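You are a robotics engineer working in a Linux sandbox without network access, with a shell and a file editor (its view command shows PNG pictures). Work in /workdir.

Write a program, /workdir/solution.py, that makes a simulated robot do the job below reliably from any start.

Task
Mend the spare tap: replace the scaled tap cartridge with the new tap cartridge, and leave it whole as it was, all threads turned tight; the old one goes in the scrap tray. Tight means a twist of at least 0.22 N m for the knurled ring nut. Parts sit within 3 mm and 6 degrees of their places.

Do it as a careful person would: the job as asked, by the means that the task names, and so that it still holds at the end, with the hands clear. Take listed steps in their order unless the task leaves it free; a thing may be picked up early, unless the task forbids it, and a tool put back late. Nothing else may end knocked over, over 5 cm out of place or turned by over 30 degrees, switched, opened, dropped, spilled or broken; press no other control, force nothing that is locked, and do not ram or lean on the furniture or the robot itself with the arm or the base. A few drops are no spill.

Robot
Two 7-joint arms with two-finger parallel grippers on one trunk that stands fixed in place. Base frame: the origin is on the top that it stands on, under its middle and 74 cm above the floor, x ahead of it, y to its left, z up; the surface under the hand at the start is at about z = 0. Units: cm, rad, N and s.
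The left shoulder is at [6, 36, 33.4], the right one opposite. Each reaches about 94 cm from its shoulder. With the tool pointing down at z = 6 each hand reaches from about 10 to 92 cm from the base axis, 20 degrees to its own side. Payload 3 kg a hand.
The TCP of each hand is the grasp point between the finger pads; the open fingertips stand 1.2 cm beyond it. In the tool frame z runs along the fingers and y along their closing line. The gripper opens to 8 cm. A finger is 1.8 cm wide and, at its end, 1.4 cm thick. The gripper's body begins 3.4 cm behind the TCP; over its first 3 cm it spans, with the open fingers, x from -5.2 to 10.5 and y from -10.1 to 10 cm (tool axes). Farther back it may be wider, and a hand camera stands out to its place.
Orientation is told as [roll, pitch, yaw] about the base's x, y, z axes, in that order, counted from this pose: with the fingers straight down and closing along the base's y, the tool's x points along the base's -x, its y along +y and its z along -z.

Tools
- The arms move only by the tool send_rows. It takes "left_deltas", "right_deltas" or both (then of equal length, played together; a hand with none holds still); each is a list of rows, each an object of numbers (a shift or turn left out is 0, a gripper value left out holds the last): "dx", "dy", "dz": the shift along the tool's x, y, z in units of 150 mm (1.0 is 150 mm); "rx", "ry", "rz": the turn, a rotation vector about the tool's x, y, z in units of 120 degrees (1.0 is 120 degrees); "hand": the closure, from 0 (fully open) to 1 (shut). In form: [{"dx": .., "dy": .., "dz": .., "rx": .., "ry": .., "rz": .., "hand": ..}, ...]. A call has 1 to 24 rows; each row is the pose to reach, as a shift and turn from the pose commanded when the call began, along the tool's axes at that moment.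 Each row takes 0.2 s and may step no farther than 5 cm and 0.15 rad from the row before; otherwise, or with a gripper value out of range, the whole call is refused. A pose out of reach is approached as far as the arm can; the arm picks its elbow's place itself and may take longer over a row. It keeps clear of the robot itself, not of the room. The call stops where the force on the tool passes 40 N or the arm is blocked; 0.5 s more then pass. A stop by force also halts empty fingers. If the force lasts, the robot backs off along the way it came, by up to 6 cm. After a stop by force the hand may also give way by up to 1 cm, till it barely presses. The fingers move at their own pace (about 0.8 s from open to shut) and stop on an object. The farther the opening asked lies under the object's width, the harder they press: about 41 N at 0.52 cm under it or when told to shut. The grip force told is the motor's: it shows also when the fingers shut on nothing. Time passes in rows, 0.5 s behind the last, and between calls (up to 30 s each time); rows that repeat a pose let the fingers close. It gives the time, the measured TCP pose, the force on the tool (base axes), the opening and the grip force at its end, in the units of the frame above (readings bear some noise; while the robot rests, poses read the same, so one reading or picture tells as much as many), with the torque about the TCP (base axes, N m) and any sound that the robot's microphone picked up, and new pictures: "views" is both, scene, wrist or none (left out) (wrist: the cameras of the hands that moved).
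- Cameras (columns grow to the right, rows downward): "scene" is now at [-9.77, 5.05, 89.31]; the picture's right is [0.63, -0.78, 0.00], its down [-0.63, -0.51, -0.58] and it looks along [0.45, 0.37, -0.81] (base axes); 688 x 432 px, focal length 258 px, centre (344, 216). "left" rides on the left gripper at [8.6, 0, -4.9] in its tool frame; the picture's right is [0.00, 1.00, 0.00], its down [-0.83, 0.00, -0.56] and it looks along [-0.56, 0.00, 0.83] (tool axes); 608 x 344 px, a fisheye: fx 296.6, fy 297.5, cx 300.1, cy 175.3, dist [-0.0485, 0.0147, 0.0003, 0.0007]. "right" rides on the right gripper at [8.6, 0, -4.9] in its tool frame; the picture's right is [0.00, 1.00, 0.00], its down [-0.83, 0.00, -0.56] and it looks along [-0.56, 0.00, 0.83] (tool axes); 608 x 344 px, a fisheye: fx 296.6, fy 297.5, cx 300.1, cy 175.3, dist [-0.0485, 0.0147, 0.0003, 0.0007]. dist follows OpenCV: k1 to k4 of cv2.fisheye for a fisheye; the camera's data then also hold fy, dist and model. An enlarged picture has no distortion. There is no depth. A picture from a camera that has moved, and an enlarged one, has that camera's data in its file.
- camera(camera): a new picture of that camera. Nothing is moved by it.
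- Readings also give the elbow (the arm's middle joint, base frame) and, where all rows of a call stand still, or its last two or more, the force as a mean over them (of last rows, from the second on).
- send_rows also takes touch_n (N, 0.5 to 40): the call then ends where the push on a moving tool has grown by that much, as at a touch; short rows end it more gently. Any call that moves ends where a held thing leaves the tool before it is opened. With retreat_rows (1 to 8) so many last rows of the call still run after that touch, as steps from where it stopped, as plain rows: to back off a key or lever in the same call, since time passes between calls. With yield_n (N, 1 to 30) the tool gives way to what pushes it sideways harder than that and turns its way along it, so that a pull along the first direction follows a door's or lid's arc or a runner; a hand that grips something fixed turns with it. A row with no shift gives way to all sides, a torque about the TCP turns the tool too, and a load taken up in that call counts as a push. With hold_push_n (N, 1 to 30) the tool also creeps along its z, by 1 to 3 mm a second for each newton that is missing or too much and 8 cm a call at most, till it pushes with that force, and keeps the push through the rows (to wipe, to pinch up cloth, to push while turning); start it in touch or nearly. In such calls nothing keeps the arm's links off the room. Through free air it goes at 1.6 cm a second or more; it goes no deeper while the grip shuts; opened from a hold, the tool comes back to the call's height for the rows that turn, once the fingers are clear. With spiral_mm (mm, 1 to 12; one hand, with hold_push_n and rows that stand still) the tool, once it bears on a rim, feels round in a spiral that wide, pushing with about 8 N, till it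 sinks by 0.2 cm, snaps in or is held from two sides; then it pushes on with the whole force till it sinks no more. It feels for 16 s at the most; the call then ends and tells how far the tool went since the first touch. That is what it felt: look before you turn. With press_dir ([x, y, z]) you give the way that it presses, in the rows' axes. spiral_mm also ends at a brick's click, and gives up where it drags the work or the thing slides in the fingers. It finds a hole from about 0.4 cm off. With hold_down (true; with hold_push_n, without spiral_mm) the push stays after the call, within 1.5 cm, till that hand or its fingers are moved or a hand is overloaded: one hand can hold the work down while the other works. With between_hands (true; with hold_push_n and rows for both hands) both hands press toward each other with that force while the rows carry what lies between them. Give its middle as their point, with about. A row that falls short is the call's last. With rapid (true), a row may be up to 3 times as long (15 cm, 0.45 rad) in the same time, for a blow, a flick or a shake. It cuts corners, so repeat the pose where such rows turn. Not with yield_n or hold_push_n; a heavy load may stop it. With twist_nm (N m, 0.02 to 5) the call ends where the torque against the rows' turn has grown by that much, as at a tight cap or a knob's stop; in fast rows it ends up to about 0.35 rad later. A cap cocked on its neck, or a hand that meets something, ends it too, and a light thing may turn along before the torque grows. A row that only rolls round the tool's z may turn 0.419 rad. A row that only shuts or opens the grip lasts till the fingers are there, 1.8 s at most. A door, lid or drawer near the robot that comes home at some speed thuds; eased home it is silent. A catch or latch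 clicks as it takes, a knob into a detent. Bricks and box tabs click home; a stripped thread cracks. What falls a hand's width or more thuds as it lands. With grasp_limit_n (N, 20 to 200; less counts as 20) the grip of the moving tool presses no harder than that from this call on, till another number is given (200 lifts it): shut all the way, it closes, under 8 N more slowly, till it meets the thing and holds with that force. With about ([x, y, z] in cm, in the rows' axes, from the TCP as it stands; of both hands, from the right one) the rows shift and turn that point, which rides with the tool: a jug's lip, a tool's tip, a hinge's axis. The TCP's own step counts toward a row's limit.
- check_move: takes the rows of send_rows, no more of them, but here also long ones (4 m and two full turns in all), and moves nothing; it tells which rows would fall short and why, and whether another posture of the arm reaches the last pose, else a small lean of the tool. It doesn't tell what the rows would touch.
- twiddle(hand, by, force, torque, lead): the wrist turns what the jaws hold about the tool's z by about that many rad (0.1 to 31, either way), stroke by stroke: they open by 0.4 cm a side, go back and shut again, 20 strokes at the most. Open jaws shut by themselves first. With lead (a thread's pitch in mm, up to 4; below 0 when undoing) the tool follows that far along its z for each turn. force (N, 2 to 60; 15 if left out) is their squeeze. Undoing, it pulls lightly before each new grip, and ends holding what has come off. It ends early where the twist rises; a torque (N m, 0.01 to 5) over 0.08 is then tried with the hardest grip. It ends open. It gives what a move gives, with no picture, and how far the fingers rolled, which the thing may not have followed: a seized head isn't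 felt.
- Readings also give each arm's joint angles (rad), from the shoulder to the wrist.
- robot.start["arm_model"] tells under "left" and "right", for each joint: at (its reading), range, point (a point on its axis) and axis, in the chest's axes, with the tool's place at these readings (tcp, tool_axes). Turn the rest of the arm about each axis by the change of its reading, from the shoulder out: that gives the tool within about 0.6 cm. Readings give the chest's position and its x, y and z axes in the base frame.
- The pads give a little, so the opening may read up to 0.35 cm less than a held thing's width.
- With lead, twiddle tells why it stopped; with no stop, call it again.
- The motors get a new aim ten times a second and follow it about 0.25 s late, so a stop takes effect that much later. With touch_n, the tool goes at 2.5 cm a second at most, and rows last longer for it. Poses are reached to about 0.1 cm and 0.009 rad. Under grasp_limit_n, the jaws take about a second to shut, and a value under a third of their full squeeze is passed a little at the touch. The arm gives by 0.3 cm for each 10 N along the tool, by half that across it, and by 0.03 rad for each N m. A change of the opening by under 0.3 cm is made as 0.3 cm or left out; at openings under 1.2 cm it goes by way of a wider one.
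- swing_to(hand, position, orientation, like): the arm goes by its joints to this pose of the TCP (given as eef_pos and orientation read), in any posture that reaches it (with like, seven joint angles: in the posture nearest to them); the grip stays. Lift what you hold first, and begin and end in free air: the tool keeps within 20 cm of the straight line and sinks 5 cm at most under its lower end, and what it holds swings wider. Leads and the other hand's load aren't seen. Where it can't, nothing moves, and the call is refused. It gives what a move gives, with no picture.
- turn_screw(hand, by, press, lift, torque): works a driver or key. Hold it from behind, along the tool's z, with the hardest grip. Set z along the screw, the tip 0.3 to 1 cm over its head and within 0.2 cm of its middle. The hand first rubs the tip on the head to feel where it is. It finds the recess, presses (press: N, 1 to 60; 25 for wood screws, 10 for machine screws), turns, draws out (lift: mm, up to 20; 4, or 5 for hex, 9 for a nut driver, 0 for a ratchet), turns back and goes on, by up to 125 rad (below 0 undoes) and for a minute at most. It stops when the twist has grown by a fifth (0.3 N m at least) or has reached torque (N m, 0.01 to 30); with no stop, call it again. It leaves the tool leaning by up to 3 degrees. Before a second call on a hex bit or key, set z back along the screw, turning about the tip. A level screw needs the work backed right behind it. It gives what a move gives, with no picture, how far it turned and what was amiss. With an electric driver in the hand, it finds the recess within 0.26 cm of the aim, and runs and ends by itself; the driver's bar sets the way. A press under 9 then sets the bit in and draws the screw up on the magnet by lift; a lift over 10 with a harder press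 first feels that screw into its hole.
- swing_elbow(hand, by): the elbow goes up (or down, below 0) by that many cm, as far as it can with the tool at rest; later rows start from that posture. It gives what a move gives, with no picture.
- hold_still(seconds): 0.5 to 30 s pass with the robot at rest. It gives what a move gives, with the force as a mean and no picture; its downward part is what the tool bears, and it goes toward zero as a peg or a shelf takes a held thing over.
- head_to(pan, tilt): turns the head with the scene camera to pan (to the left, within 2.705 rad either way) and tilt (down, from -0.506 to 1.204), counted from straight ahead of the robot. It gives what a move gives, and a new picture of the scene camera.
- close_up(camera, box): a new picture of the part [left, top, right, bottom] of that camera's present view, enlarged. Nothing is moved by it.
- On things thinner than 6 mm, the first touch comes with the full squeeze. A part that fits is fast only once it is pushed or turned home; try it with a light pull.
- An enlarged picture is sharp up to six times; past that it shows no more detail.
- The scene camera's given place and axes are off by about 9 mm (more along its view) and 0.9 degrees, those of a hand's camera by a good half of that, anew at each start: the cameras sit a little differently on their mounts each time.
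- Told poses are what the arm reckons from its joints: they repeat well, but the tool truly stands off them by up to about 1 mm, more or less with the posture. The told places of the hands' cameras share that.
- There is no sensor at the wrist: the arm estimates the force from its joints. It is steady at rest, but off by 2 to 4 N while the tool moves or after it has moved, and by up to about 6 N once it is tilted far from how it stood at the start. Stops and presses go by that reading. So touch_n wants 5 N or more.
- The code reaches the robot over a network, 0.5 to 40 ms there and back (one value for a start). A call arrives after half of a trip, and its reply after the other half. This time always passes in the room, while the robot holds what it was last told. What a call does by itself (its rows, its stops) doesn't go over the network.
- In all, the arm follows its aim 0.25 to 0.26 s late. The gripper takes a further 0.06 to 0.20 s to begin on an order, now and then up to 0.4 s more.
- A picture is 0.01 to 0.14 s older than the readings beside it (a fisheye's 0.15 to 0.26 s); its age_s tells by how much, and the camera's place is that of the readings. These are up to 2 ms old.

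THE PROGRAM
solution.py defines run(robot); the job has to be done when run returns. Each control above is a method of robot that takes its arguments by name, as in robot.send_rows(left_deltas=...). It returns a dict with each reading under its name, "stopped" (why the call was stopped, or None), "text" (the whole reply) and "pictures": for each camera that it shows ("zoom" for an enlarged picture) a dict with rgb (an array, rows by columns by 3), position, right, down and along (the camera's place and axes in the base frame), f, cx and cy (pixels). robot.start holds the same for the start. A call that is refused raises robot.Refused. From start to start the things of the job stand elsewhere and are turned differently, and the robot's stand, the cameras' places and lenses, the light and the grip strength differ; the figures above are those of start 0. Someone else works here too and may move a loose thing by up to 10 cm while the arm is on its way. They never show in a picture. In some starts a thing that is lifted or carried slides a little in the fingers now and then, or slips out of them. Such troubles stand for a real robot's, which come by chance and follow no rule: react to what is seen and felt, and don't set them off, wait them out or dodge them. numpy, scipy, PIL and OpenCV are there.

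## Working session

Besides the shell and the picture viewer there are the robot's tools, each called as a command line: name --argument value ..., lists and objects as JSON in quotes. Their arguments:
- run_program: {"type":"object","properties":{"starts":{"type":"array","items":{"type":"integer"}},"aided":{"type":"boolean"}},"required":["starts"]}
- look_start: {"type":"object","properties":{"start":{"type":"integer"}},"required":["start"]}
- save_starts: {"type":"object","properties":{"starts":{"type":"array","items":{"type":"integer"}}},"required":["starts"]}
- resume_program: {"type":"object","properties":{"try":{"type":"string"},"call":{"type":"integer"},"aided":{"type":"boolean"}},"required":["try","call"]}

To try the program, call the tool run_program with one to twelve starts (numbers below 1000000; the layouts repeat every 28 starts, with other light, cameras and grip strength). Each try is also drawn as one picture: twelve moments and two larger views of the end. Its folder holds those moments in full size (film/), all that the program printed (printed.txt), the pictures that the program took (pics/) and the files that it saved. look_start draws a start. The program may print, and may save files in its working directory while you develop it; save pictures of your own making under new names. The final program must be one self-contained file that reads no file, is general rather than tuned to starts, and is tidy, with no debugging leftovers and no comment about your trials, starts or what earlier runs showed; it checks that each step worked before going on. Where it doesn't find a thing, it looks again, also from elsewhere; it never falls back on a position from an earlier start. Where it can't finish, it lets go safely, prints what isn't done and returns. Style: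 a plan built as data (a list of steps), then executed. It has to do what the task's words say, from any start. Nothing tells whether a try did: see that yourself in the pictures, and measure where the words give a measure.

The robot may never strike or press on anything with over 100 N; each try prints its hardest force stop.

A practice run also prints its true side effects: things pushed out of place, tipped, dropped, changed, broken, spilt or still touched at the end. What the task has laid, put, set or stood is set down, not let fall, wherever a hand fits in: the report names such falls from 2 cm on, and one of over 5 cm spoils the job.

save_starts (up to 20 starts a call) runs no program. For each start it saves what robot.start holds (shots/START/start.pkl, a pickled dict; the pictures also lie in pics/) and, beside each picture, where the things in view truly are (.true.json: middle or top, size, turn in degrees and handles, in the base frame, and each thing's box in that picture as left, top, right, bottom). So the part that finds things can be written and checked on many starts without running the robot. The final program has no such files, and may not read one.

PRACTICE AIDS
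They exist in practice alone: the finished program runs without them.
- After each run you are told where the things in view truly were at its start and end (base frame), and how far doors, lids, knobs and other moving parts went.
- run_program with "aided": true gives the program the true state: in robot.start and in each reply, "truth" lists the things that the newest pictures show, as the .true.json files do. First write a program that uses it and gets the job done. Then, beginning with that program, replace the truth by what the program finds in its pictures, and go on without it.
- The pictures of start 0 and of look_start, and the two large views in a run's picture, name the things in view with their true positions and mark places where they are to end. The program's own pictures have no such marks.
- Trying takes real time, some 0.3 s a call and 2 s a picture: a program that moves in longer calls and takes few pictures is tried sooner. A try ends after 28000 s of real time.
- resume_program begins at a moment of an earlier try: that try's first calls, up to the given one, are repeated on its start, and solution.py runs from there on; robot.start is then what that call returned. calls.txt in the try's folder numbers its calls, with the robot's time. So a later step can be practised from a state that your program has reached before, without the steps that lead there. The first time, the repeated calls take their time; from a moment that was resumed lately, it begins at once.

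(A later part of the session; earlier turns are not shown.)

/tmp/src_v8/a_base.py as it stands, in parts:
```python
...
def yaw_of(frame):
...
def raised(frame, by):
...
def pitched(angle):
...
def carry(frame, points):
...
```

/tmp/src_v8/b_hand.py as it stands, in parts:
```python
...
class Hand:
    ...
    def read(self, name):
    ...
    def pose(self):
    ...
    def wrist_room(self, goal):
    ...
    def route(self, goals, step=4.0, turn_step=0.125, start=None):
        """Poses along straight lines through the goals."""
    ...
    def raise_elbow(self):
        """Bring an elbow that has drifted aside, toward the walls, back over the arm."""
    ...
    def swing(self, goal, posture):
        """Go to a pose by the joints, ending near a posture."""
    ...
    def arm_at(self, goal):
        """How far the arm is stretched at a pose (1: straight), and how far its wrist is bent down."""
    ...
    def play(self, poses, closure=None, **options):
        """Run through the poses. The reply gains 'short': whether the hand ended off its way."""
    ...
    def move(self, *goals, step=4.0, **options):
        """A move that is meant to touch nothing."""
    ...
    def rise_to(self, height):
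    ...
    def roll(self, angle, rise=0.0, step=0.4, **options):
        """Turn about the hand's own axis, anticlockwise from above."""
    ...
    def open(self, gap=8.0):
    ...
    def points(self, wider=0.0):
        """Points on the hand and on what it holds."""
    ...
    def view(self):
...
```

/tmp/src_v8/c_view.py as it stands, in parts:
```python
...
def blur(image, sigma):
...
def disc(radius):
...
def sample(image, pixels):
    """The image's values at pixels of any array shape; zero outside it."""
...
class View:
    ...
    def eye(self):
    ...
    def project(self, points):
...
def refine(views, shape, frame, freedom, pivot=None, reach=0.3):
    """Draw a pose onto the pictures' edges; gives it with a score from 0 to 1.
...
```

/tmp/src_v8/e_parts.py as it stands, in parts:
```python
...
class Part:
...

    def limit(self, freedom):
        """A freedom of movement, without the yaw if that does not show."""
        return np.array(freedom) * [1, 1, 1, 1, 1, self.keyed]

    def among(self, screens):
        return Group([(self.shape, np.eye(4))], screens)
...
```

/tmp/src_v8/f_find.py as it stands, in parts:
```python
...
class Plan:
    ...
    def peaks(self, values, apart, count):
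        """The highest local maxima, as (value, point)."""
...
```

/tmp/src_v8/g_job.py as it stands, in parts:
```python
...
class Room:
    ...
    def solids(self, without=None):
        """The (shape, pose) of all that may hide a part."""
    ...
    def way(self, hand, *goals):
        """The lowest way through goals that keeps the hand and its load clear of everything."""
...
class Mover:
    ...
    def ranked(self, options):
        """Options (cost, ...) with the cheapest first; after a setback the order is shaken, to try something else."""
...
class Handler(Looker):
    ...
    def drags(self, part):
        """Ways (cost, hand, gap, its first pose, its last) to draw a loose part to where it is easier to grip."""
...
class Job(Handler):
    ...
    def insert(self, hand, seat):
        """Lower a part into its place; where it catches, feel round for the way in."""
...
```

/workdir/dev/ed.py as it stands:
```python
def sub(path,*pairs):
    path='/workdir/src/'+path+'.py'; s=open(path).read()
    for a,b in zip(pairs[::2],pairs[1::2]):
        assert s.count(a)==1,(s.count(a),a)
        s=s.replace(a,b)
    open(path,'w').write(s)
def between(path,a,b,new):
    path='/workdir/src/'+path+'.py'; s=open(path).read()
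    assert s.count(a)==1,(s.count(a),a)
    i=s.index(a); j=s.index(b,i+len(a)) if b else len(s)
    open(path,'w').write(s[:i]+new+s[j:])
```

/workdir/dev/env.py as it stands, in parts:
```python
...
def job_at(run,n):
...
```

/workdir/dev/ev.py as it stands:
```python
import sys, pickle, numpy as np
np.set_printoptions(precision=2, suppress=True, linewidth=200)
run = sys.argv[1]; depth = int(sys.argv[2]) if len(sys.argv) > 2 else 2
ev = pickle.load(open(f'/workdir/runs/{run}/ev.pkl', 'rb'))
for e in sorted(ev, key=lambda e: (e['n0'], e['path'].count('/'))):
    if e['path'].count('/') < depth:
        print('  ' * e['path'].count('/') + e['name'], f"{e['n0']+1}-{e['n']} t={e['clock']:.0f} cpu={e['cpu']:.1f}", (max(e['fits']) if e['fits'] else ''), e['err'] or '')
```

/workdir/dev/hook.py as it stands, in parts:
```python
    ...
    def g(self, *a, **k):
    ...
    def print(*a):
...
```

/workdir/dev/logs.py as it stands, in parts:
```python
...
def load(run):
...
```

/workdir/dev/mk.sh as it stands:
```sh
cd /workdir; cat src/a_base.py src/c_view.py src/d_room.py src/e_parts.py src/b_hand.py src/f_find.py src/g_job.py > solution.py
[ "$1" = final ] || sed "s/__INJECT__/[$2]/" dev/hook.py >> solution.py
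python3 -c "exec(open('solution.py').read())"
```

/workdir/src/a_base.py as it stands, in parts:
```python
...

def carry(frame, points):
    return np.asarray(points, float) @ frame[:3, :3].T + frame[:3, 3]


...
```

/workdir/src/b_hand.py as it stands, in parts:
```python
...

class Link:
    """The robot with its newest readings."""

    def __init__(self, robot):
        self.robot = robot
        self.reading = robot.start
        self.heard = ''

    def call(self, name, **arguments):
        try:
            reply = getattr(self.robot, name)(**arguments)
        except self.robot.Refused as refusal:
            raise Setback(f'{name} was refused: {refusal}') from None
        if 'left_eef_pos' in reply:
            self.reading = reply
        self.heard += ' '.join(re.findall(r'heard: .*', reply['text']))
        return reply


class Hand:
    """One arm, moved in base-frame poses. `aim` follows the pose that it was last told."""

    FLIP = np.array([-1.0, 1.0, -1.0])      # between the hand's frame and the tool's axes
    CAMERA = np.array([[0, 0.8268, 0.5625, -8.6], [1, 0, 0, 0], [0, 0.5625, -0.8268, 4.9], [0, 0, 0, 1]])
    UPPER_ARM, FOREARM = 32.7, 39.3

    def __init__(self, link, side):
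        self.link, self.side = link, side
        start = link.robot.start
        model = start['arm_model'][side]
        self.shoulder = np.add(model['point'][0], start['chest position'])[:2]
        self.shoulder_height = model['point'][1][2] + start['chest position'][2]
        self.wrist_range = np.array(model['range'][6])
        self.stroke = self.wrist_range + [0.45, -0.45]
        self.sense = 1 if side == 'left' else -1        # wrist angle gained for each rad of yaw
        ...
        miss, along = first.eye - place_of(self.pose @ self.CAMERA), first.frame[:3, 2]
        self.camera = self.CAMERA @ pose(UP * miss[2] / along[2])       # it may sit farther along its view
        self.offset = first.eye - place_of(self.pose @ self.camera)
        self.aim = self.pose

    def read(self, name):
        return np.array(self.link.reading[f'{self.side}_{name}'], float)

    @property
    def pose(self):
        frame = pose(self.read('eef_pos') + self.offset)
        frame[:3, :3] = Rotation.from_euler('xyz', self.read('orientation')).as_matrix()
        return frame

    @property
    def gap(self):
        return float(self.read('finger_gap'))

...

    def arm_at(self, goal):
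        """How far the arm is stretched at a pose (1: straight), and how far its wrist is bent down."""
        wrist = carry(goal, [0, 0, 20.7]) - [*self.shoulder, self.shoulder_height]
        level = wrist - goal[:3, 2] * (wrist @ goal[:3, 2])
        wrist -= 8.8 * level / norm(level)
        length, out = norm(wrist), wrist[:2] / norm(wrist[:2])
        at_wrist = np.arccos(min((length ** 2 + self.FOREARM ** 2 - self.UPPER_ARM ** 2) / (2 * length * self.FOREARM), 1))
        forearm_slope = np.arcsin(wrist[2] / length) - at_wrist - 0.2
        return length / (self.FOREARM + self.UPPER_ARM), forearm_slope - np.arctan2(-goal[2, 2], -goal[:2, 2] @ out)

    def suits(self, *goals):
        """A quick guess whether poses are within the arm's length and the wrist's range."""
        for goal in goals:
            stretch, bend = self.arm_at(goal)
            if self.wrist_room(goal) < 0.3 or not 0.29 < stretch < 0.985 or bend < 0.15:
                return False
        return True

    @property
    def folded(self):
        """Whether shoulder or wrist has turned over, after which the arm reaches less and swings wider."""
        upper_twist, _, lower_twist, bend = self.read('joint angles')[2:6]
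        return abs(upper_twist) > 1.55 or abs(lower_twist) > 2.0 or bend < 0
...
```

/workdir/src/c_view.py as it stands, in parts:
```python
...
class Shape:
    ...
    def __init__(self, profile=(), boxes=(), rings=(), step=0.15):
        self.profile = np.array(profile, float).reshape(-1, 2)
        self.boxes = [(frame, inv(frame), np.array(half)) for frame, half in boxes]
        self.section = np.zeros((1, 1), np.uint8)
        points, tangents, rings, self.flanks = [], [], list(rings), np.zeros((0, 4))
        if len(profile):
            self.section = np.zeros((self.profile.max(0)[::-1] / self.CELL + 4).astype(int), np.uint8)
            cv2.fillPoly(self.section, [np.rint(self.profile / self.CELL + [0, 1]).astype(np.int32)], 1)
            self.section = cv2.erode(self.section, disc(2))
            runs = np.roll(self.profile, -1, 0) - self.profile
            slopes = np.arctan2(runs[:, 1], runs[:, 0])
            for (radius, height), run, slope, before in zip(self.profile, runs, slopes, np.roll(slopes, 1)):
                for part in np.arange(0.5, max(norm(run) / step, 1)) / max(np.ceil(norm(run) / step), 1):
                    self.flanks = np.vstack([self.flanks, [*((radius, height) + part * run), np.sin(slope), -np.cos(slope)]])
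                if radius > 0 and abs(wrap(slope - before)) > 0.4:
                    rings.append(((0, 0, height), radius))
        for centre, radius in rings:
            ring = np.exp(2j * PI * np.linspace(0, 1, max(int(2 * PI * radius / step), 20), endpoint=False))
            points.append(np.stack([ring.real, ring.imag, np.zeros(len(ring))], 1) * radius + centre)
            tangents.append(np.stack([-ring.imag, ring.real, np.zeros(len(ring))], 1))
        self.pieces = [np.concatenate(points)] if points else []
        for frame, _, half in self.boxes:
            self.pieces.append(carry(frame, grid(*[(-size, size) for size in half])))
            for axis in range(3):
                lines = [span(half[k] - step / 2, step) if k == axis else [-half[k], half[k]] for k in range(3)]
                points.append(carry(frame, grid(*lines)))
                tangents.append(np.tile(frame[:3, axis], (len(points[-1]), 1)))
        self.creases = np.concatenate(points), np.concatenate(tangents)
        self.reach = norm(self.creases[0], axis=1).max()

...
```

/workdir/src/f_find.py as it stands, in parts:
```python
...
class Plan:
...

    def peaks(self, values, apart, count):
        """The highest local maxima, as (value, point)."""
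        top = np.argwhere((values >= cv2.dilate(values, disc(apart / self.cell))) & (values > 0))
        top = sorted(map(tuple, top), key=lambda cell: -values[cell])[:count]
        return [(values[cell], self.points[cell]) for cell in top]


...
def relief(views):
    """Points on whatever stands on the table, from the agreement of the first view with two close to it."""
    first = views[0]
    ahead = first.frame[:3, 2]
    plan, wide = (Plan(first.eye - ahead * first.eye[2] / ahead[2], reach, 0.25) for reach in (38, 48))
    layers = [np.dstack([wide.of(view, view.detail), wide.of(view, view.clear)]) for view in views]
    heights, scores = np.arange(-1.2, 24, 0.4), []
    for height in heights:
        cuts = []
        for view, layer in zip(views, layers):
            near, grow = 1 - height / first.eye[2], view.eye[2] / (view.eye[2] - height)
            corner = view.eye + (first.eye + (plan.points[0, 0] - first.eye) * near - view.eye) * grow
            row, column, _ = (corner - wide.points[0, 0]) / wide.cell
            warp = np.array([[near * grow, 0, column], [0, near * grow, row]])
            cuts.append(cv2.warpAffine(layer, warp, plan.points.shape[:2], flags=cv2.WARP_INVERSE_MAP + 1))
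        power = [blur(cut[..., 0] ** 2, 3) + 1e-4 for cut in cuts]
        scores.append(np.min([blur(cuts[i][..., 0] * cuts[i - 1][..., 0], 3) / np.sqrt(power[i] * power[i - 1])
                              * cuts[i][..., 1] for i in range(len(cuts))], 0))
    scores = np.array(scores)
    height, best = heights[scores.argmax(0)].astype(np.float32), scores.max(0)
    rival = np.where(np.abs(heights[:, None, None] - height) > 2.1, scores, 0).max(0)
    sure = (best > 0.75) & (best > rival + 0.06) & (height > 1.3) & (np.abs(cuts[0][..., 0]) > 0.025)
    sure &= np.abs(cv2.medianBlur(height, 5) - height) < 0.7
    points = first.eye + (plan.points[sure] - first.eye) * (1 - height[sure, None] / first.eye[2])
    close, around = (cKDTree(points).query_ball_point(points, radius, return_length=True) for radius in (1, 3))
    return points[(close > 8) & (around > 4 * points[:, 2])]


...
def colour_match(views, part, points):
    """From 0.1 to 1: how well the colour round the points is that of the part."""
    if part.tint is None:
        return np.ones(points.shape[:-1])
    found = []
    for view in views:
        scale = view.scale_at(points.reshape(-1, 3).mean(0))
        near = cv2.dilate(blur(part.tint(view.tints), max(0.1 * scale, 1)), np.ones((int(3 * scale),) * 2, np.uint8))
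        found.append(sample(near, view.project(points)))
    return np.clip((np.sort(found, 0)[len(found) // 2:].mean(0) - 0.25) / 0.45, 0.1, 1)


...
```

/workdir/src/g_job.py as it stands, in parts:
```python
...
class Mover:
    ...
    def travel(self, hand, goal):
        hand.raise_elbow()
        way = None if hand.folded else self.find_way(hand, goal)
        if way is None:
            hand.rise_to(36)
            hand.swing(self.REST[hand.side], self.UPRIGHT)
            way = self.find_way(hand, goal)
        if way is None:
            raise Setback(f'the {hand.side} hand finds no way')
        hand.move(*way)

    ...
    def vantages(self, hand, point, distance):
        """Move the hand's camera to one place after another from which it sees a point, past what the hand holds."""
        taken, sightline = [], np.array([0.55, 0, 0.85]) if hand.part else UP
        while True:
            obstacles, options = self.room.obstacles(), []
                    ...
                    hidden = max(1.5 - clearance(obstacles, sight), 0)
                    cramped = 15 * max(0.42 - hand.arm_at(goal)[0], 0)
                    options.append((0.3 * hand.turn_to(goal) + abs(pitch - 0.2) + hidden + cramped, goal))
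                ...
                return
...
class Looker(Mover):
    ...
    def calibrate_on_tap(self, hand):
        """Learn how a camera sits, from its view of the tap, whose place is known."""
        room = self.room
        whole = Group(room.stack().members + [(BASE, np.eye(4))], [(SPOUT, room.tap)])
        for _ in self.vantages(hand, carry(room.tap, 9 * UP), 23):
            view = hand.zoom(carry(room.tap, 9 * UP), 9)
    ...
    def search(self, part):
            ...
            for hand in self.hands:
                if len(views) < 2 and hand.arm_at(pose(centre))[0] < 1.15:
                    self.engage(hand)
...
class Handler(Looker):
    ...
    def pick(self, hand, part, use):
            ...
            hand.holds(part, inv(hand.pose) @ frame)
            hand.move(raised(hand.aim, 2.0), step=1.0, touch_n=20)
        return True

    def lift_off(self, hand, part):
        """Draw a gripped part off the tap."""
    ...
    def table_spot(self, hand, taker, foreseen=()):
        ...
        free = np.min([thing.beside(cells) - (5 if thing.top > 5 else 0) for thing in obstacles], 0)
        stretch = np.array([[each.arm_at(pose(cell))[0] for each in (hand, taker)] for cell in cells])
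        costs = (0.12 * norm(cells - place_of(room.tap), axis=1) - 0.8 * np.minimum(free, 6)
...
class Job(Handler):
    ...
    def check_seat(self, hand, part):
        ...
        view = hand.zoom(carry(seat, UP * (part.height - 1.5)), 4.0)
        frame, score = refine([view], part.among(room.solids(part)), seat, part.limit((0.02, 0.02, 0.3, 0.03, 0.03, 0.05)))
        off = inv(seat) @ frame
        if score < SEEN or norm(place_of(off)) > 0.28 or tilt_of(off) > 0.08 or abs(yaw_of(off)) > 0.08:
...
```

```bash
cd /workdir && python - <<'E'
exec(open('/workdir/dev/env.py').read())
job=job_at('035_start92',100); h=job.right
X=[]
for run in ('035_start92','034_start24','034_start26','035_start86','034_start64'):
    for r in load(run):
        if r['name']=='send_rows' and 'right_deltas' in r['args'] and r['state']:
            rep=r['reply']; h.link.reading=rep; g=h.pose
            wrist = carry(g, [0, 0, 20.7]) - [*h.shoulder, h.shoulder_height]
            level = wrist - g[:3, 2] * (wrist @ g[:3, 2]); wrist -= 8.8 * level / norm(level)
            length=norm(wrist); at_sh=np.arccos(np.clip((length**2+h.UPPER_ARM**2-h.FOREARM**2)/(2*length*h.UPPER_ARM),-1,1))
            el=np.arcsin(wrist[2]/length)+at_sh
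            e=np.array(rep['right_elbow'])[:2]-h.shoulder; out=wrist[:2]/norm(wrist[:2])
            X.append((el,e@out,e[1],length/72,norm(wrist[:2])))
X=np.array(X)
for lo in np.arange(0.9,2.3,0.1):
    m=(X[:,0]>=lo)&(X[:,0]<lo+0.1)
    if m.any(): print(round(lo,1),m.sum(),'radial',np.percentile(X[m,1],[0,50,100]).round(0),'dy',np.percentile(X[m,2],[0,50]).round(0),'stretch',np.percentile(X[m,3],[0,50,100]).round(2))
E
```

```text
0.9 208 radial [16. 19. 20.] dy [-3. 17.] stretch [0.43 0.63 0.83]
1.0 202 radial [14. 16. 18.] dy [ 8. 15.] stretch [0.4  0.71 0.87]
1.1 141 radial [12. 13. 15.] dy [ 9. 12.] stretch [0.39 0.68 0.85]
1.2 89 radial [ 9. 10. 12.] dy [ 6. 10.] stretch [0.4  0.63 0.74]
1.3 111 radial [ 6.  7. 10.] dy [-1.  7.] stretch [0.38 0.6  0.79]
1.4 140 radial [2. 3. 5.] dy [-4.  3.] stretch [0.41 0.58 0.72]
1.5 56 radial [-1.  0.  2.] dy [-3.  1.] stretch [0.44 0.51 0.66]
1.6 39 radial [-4. -3. -1.] dy [-9. -2.] stretch [0.43 0.47 0.63]
1.7 20 radial [-8. -5. -4.] dy [-9. -6.] stretch [0.39 0.42 0.57]
1.8 13 radial [-10.  -9.  -7.] dy [-12.  -7.] stretch [0.37 0.42 0.49]
1.9 3 radial [-12. -12. -12.] dy [-11. -10.] stretch [0.36 0.38 0.38]
2.0 3 radial [-16. -15. -15.] dy [-15. -15.] stretch [0.34 0.36 0.36]
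2.1 1 radial [-17. -17. -17.] dy [-17. -17.] stretch [0.36 0.36 0.36]
```

```bash
cd /workdir && python dev/calls.py 035_start86 424 445 200 | cut -c1-260; echo; python dev/calls.py 035_start86 218 262 | cut -c1-220; python dev/ev.py 035_start86 3 | cut -c1-150 | sed -n 25,70p
```

```text
425  send_ro pick/grip r [31, 10, 4] [0.0, 0.0, 2.1] e [27, -23, 55] q [0.4, 0.6, 0.6, 2.2, -0.8, 0.5, -0.5]  
426  send_ro pick/grip r [31, 10, 2] [0.0, 0.0, 2.1] e [27, -22, 54] q [0.4, 0.7, 0.6, 2.2, -0.8, 0.5, -0.5]  
427  send_ro pick/grip r [31, 10, 2] [0.0, 0.0, 2.1] e [27, -22, 54] q [0.4, 0.7, 0.6, 2.2, -0.8, 0.5, -0.5]  
428  send_ro take/pick r [31, 10, 4] [0.0, 0.0, 2.1] e [27, -23, 55] q [0.4, 0.6, 0.6, 2.2, -0.8, 0.5, -0.5]  
431  swing_e mount/travel r [31, 10, 4] [0.0, 0.0, 2.1] e [23, -20, 56] q [0.6, 0.5, 0.4, 2.2, -0.5, 0.4, -0.7]  w 1
432  send_ro mount/travel r [31, 10, 36] [0.0, 0.0, 2.1] e [7, -30, 65] q [0.4, -0.1, 0.6, 2.1, 0.1, 1.1, -1.1]  
433  swing_t mount/travel r [50, -10, 42] [0.0, -0.0, 0.4] e [8, -33, 66] q [0.2, -0.2, 0.3, 2.0, 0.1, 1.3, 0.1]  
440 c2 send_ro set_aside/travel r [33, 9, 6] [0.0, 0.0, 2.1] e [22, -22, 58] q [0.6, 0.5, 0.4, 2.3, -0.4, 0.5, -0.8]  
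443  send_ro set_aside/set_down r [33, 9, 2] [0.0, 0.0, 2.1] e [23, -20, 56] q [0.6, 0.6, 0.3, 2.3, -0.5, 0.4, -0.7]  
444  send_ro set_aside/set_down r [33, 9, 2] [0.0, 0.0, 2.1] e [23, -20, 56] q [0.6, 0.6, 0.3, 2.3, -0.5, 0.4, -0.7] stopped in row 8 (right hand): the force on the tool changed by as much as was a 
445  send_ro set_aside/set_down r [33, 9, 2] [0.0, 0.0, 2.1] e [23, -20, 56] q [0.6, 0.6, 0.3, 2.3, -0.5, 0.4, -0.7]  

218  send_ro pick/grip r [25, 41, 16] [-0.0, 0.1, -1.8] e [19, -8, 43] q [1.0, 1.1, 0.7, 1.0, -0.6, 1.1, -2.9]  
219  send_ro pick/grip r [25, 41, 16] [0.0, 0.1, -1.7] e [20, -8, 43] q [1.0, 1.1, 0.7, 1.0, -0.6, 1.1, -3.0]  
220  send_ro pick/grip r [25, 41, 11] [0.0, 0.1, -1.7] e [20, -7, 40] q [0.9, 1.2, 0.7, 1.0, -0.7, 1.1, -3.0]  
223  send_ro pick/grip r [25, 41, 11] [0.0, 0.1, -1.7] e [20, -7, 40] q [0.9, 1.2, 0.7, 1.0, -0.7, 1.1, -3.0]  
224  send_ro pick/grip r [25, 41, 11] [0.0, 0.1, -1.7] e [20, -7, 40] q [0.9, 1.2, 0.7, 1.0, -0.7, 1.1, -3.0]  w 2 (row 2: the arm would meet the robot's body; short by 0.5 cm and 0.0 rad)
226  send_ro come_free r [25, 41, 17] [0.0, 0.1, -1.7] e [20, -8, 43] q [0.9, 1.1, 0.7, 1.0, -0.7, 1.1, -3.0]  w 9 (row 9: the arm would meet the other arm; short by 1.1 cm and 0.0 rad)
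    travel:right 95-96 t=116 cpu=0.0  
    set_down:right 97-104 t=125 cpu=0.5 0.52 
take_off:ring nut 105-155 t=200 cpu=1.2 0.47 
  hold:right:ring nut 105-142 t=185 cpu=0.3 0.36 
    take:ring nut 105-142 t=185 cpu=0.3 0.36 
  set_aside:right:right 143-155 t=200 cpu=0.8 0.47 
    sight_load:right 143-144 t=186 cpu=0.2 0.41 
    table_spot:right:right 145-145 t=186 cpu=0.1  
    travel:right 146-147 t=191 cpu=0.0  
    set_down:right 148-155 t=200 cpu=0.5 0.47 
scrap:scaled cartridge 156-181 t=228 cpu=4.3 0.44 
  hold:right:scaled cartridge 156-167 t=214 cpu=0.2 0.33 
    take:scaled cartridge 156-167 t=214 cpu=0.2 0.33 
  sight_load:right 168-169 t=215 cpu=0.3 0.44 
  reach_tray:right 170-174 t=220 cpu=0.5  
    choose_spot:right 170-170 t=215 cpu=0.1  
    travel:right 171-172 t=219 cpu=0.0  
  set_down:right 175-181 t=228 cpu=3.3 0.44 
    sight_load:right 175-175 t=220 cpu=0.3 0.41 
    locate:right:scaled cartridge 180-181 t=228 cpu=3.0 0.44 
mount:new cartridge 182-224 t=253 cpu=5.5 0.58 Setback('the right hand was held up: out of reach')
  hold:right:new cartridge 182-224 t=253 cpu=5.5 0.58 Setback('the right hand was held up: out of reach')
    take:new cartridge 182-224 t=253 cpu=5.5 0.58 Setback('the right hand was held up: out of reach')
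come_free 225-227 t=260 cpu=0.0  
mount:new cartridge 228-414 t=353 cpu=17.9 0.58 
  hold:right:new cartridge 228-400 t=338 cpu=16.8 0.58 
    take:new cartridge 228-372 t=298 cpu=9.7 0.56 
    set_aside:left:right 373-385 t=314 cpu=2.2 0.58 
    take:new cartridge 386-400 t=338 cpu=5.0 0.56 
  sight_load:right 401-402 t=339 cpu=0.3 0.56 
  travel:right 403-404 t=341 cpu=0.1  
  sight_load:right 405-406 t=342 cpu=0.4 0.48 
  sight_tap:right 407-407 t=342 cpu=0.1 0.27 
  insert:right 410-410 t=350 cpu=0.0  
  check_seat:right:new cartridge 413-414 t=353 cpu=0.1 0.44 
mount:ring nut 415-433 t=377 cpu=0.9 0.49 Setback('the right hand finds no way')
  hold:right:ring nut 415-428 t=370 cpu=0.8 0.49 
    take:ring nut 415-428 t=370 cpu=0.8 0.49 
  sight_load:right 429-430 t=371 cpu=0.2 0.42 
  travel:right 431-433 t=377 cpu=0.0  Setback('the right hand finds no way')
come_free 434-435 t=380 cpu=0.0  
mount:ring nut 436-506 t=471 cpu=2.4 0.5 
  hold:right:ring nut 436-461 t=406 cpu=1.5 0.5 
    set_aside:right:right 436-448 t=394 cpu=0.8 0.48 
    take:ring nut 449-461 t=406 cpu=0.7 0.5 
  sight_load:right 462-463 t=407 cpu=0.2 0.44 
```

```bash
cd /workdir && python - <<'E'
import sys; sys.path.insert(0,'dev')
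from ed import *
sub('g_job','''            hand.rise_to(36)
            hand.swing(self.REST[hand.side], self.UPRIGHT)
''','''            hand.rise_to(36)
            hand.play(hand.route([pose((*self.OPEN[hand.side][:2], 36), yaw_of(hand.aim))]))
            hand.swing(self.REST[hand.side], self.UPRIGHT)
''','''            hand.move(raised(hand.aim, 2.0), step=1.0, touch_n=20)
        return True
''','''            hand.move(raised(hand.aim, 2.0), step=1.0, touch_n=20)
        hand.raise_elbow()
        return True
''','''15 * max(0.42 - hand.arm_at(goal)[0], 0)''','''15 * max(0.42 - hand.arm_at(goal).stretch, 0)''',
'''hand.arm_at(pose(centre))[0] < 1.15''','''hand.arm_at(pose(centre)).stretch < 1.15''',
'''each.arm_at(pose(cell))[0] for''','''each.arm_at(pose(cell)).stretch for''')
between('b_hand','    def arm_at(self, goal):','    @property\n    def folded','''    def arm_at(self, goal):
        """The arm's posture at a pose, with the elbow straight over it."""
        wrist = carry(goal, [0, 0, 20.7]) - [*self.shoulder, self.shoulder_height]
        level = wrist - goal[:3, 2] * (wrist @ goal[:3, 2])
        wrist -= 8.8 * level / norm(level)
        length, out = norm(wrist), wrist[:2] / norm(wrist[:2])
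        slope = np.arcsin(wrist[2] / length)
        upper_slope = slope + corner(length, self.UPPER_ARM, self.FOREARM)
        forearm_slope = slope - corner(length, self.FOREARM, self.UPPER_ARM) - 0.2
        return Posture(length / (self.FOREARM + self.UPPER_ARM),
                       forearm_slope - np.arctan2(-goal[2, 2], -goal[:2, 2] @ out),
                       self.shoulder + out * self.UPPER_ARM * np.cos(upper_slope))

    def suits(self, *goals):
        """A quick guess whether poses are within the arm's length and the wrist's range, with the elbow off the wall."""
        for goal in goals:
            stretch, bend, elbow = self.arm_at(goal)
            if self.wrist_room(goal) < 0.3 or not 0.29 < stretch < 0.985 or bend < 0.15 or elbow[1] < self.ELBOW_LIMIT:
                return False
        return True

''')
sub('b_hand','''    UPPER_ARM, FOREARM = 32.7, 39.3
''','''    UPPER_ARM, FOREARM = 32.7, 39.3
    ELBOW_LIMIT = -42.0                     # the y past which an elbow may meet the wall at the right
''','''class Link:
''','''Posture = namedtuple('Posture', 'stretch bend elbow')       # stretch: 1 if straight; bend: of the wrist, downward


class Link:
''')
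sub('a_base','''def carry(frame, points):''','''def corner(one, other, opposite):
    """A triangle's angle between two of its sides."""
    return np.arccos(np.clip((one ** 2 + other ** 2 - opposite ** 2) / (2 * one * other), -1, 1))


def carry(frame, points):''')
E
python - <<'E'
exec(open('/workdir/dev/env.py').read())
job=job_at('035_start92',100); h=job.right
for g in (Mover.REST['right'],pose((16,-8,26),2.3)@pitched(0.3),pose((15,3,25),1.6),pose((15,11,36),-2.9),pose((36,6,26)),pose((22,-1,25),-2.6)): print(h.arm_at(g))
print(job.left.arm_at(Mover.REST['left']))
E
```

```text
Posture(stretch=np.float64(0.7147840376436181), bend=np.float64(1.2882792309300335), elbow=array([  8.7 , -34.39]))
Posture(stretch=np.float64(0.39009187253661565), bend=np.float64(1.1195034984078023), elbow=array([  4.58, -46.78]))
Posture(stretch=np.float64(0.46603955655920504), bend=np.float64(0.8280183807062587), elbow=array([  5.45, -38.36]))
Posture(stretch=np.float64(0.6315703465721096), bend=np.float64(1.1298411662704402), elbow=array([  6.17, -35.13]))
Posture(stretch=np.float64(0.6226024791586178), bend=np.float64(0.8841552182358348), elbow=array([ 10.69, -29.43]))
Posture(stretch=np.float64(0.4462035582271653), bend=np.float64(0.8328865841763073), elbow=array([  4.31, -39.7 ]))
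Posture(stretch=np.float64(0.6615608450014887), bend=np.float64(1.5225697886310325), elbow=array([ 0.23, 28.8 ]))
```

```bash
cd /workdir && sh dev/mk.sh final && cat > dev/lint.py <<'E'
import ast,re,builtins
src=open('/workdir/solution.py').read(); tree=ast.parse(src); lines=src.split('\n')
for i,l in enumerate(lines,1):
    if len(l)>120: print('long',i,len(l),l.strip()[:70])
top=set()
for n in tree.body:
    if isinstance(n,(ast.FunctionDef,ast.ClassDef)): top.add(n.name)
    elif isinstance(n,ast.Assign):
        for t in n.targets: top|={x.id for x in ast.walk(t) if isinstance(x,ast.Name)}
    elif isinstance(n,(ast.Import,ast.ImportFrom)): top|={(a.asname or a.name) for a in n.names}
names=set(top)|{f.name for c in ast.walk(tree) if isinstance(c,ast.ClassDef) for f in c.body if isinstance(f,ast.FunctionDef)}
names|={x.attr for x in ast.walk(tree) if isinstance(x,ast.Attribute) and isinstance(x.ctx,ast.Store)}
for n in sorted(names):
    if len(re.findall(r'\b'+n+r'\b',src))<2: print('unused',n)
loads={x.attr for x in ast.walk(tree) if isinstance(x,ast.Attribute) and isinstance(x.ctx,ast.Load)}
for x in ast.walk(tree):
    if isinstance(x,ast.Attribute) and isinstance(x.ctx,ast.Store) and x.attr not in loads: print('attr never read',x.attr)
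for f in ast.walk(tree):
    if isinstance(f,ast.FunctionDef):
        st={x.id for x in ast.walk(f) if isinstance(x,ast.Name) and isinstance(x.ctx,ast.Store)}|{a.arg for a in f.args.args}
        ld={x.id for x in ast.walk(f) if isinstance(x,ast.Name) and isinstance(x.ctx,ast.Load)}
        if st&(top|set(dir(builtins)))-{'_'}: print('shadow',f.name,st&(top|set(dir(builtins)))-{'_'})
        if st-ld-{'_','self'}: print('unused local',f.name,st-ld-{'_','self'})
print(len(lines),'lines')
E
python dev/lint.py
```

```text
long 254 125 self.flanks = np.vstack([self.flanks, [*((radius, height) + part * run
long 742 121 """A quick guess whether poses are within the arm's length and the wri
long 1612 121 for _, hand, gap, first, last in sorted(self.ranked(self.drags(part))[
long 1835 123 frame, score = refine([view], part.among(room.solids(part)), seat, par
unused __post_init__
shadow relief {'near', 'corner'}
shadow colour_match {'near'}
shadow __init__ {'run'}
shadow peaks {'apart'}
1908 lines
```

```bash
cd /workdir && python - <<'E'
import sys; sys.path.insert(0,'dev')
from ed import *
sub('c_view','''            for (radius, height), run, slope, before in zip(self.profile, runs, slopes, np.roll(slopes, 1)):
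                for part in np.arange(0.5, max(norm(run) / step, 1)) / max(np.ceil(norm(run) / step), 1):
                    self.flanks = np.vstack([self.flanks, [*((radius, height) + part * run), np.sin(slope), -np.cos(slope)]])
''','''            for (radius, height), side, slope, before in zip(self.profile, sides, slopes, np.roll(slopes, 1)):
                for part in np.arange(0.5, max(norm(side) / step, 1)) / max(np.ceil(norm(side) / step), 1):
                    flank = [*((radius, height) + part * side), np.sin(slope), -np.cos(slope)]
                    self.flanks = np.vstack([self.flanks, flank])
''','''            runs = np.roll(self.profile, -1, 0) - self.profile
            slopes = np.arctan2(runs[:, 1], runs[:, 0])
''','''            sides = np.roll(self.profile, -1, 0) - self.profile
            slopes = np.arctan2(sides[:, 1], sides[:, 0])
''')
sub('b_hand','''"""A quick guess whether poses are within the arm's length and the wrist's range, with the elbow off the wall."""''','''"""A quick guess whether poses suit the arm's length, the wrist's range and the room for the elbow."""''')
sub('f_find','''            near, grow = 1 - height / first.eye[2], view.eye[2] / (view.eye[2] - height)
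            corner = view.eye + (first.eye + (plan.points[0, 0] - first.eye) * near - view.eye) * grow
            row, column, _ = (corner - wide.points[0, 0]) / wide.cell
            warp = np.array([[near * grow, 0, column], [0, near * grow, row]])
''','''            shrink, grow = 1 - height / first.eye[2], view.eye[2] / (view.eye[2] - height)
            origin = view.eye + (first.eye + (plan.points[0, 0] - first.eye) * shrink - view.eye) * grow
            row, column, _ = (origin - wide.points[0, 0]) / wide.cell
            warp = np.array([[shrink * grow, 0, column], [0, shrink * grow, row]])
''','''        near = cv2.dilate(blur(part.tint(view.tints), max(0.1 * scale, 1)), np.ones((int(3 * scale),) * 2, np.uint8))
        found.append(sample(near, view.project(points)))
''','''        most = cv2.dilate(blur(part.tint(view.tints), max(0.1 * scale, 1)), np.ones((int(3 * scale),) * 2, np.uint8))
        found.append(sample(most, view.project(points)))
''','''def peaks(self, values, apart, count):''','''def peaks(self, values, spacing, count):''','disc(apart / self.cell)','disc(spacing / self.cell)')
sub('g_job','''        room = self.room
        for _, hand, gap, first, last in sorted(self.ranked(self.drags(part))[:50], key=lambda way: way[1] is self.left):
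''','''        room, ways = self.room, self.ranked(self.drags(part))[:50]
        for _, hand, gap, first, last in sorted(ways, key=lambda way: way[1] is self.left):
''','''        frame, score = refine([view], part.among(room.solids(part)), seat, part.limit((0.02, 0.02, 0.3, 0.03, 0.03, 0.05)))
''','''        freedom = (0.02, 0.02, 0.3, 0.03, 0.03, 0.05 * part.keyed)
        frame, score = refine([view], part.among(room.solids(part)), seat, freedom)
''')
sub('e_parts','''    def limit(self, freedom):
        """A freedom of movement, without the yaw if that does not show."""
        return np.array(freedom) * [1, 1, 1, 1, 1, self.keyed]

''','')
E
grep -n "\.limit(\|among(" src/*.py; sh dev/mk.sh final; python dev/lint.py; sh dev/mk.sh dev
```

```text
src/e_parts.py:32:    def among(self, screens):
src/g_job.py:802:        frame, score = refine([view], part.among(room.solids(part)), seat, freedom)
unused __post_init__
1906 lines
```

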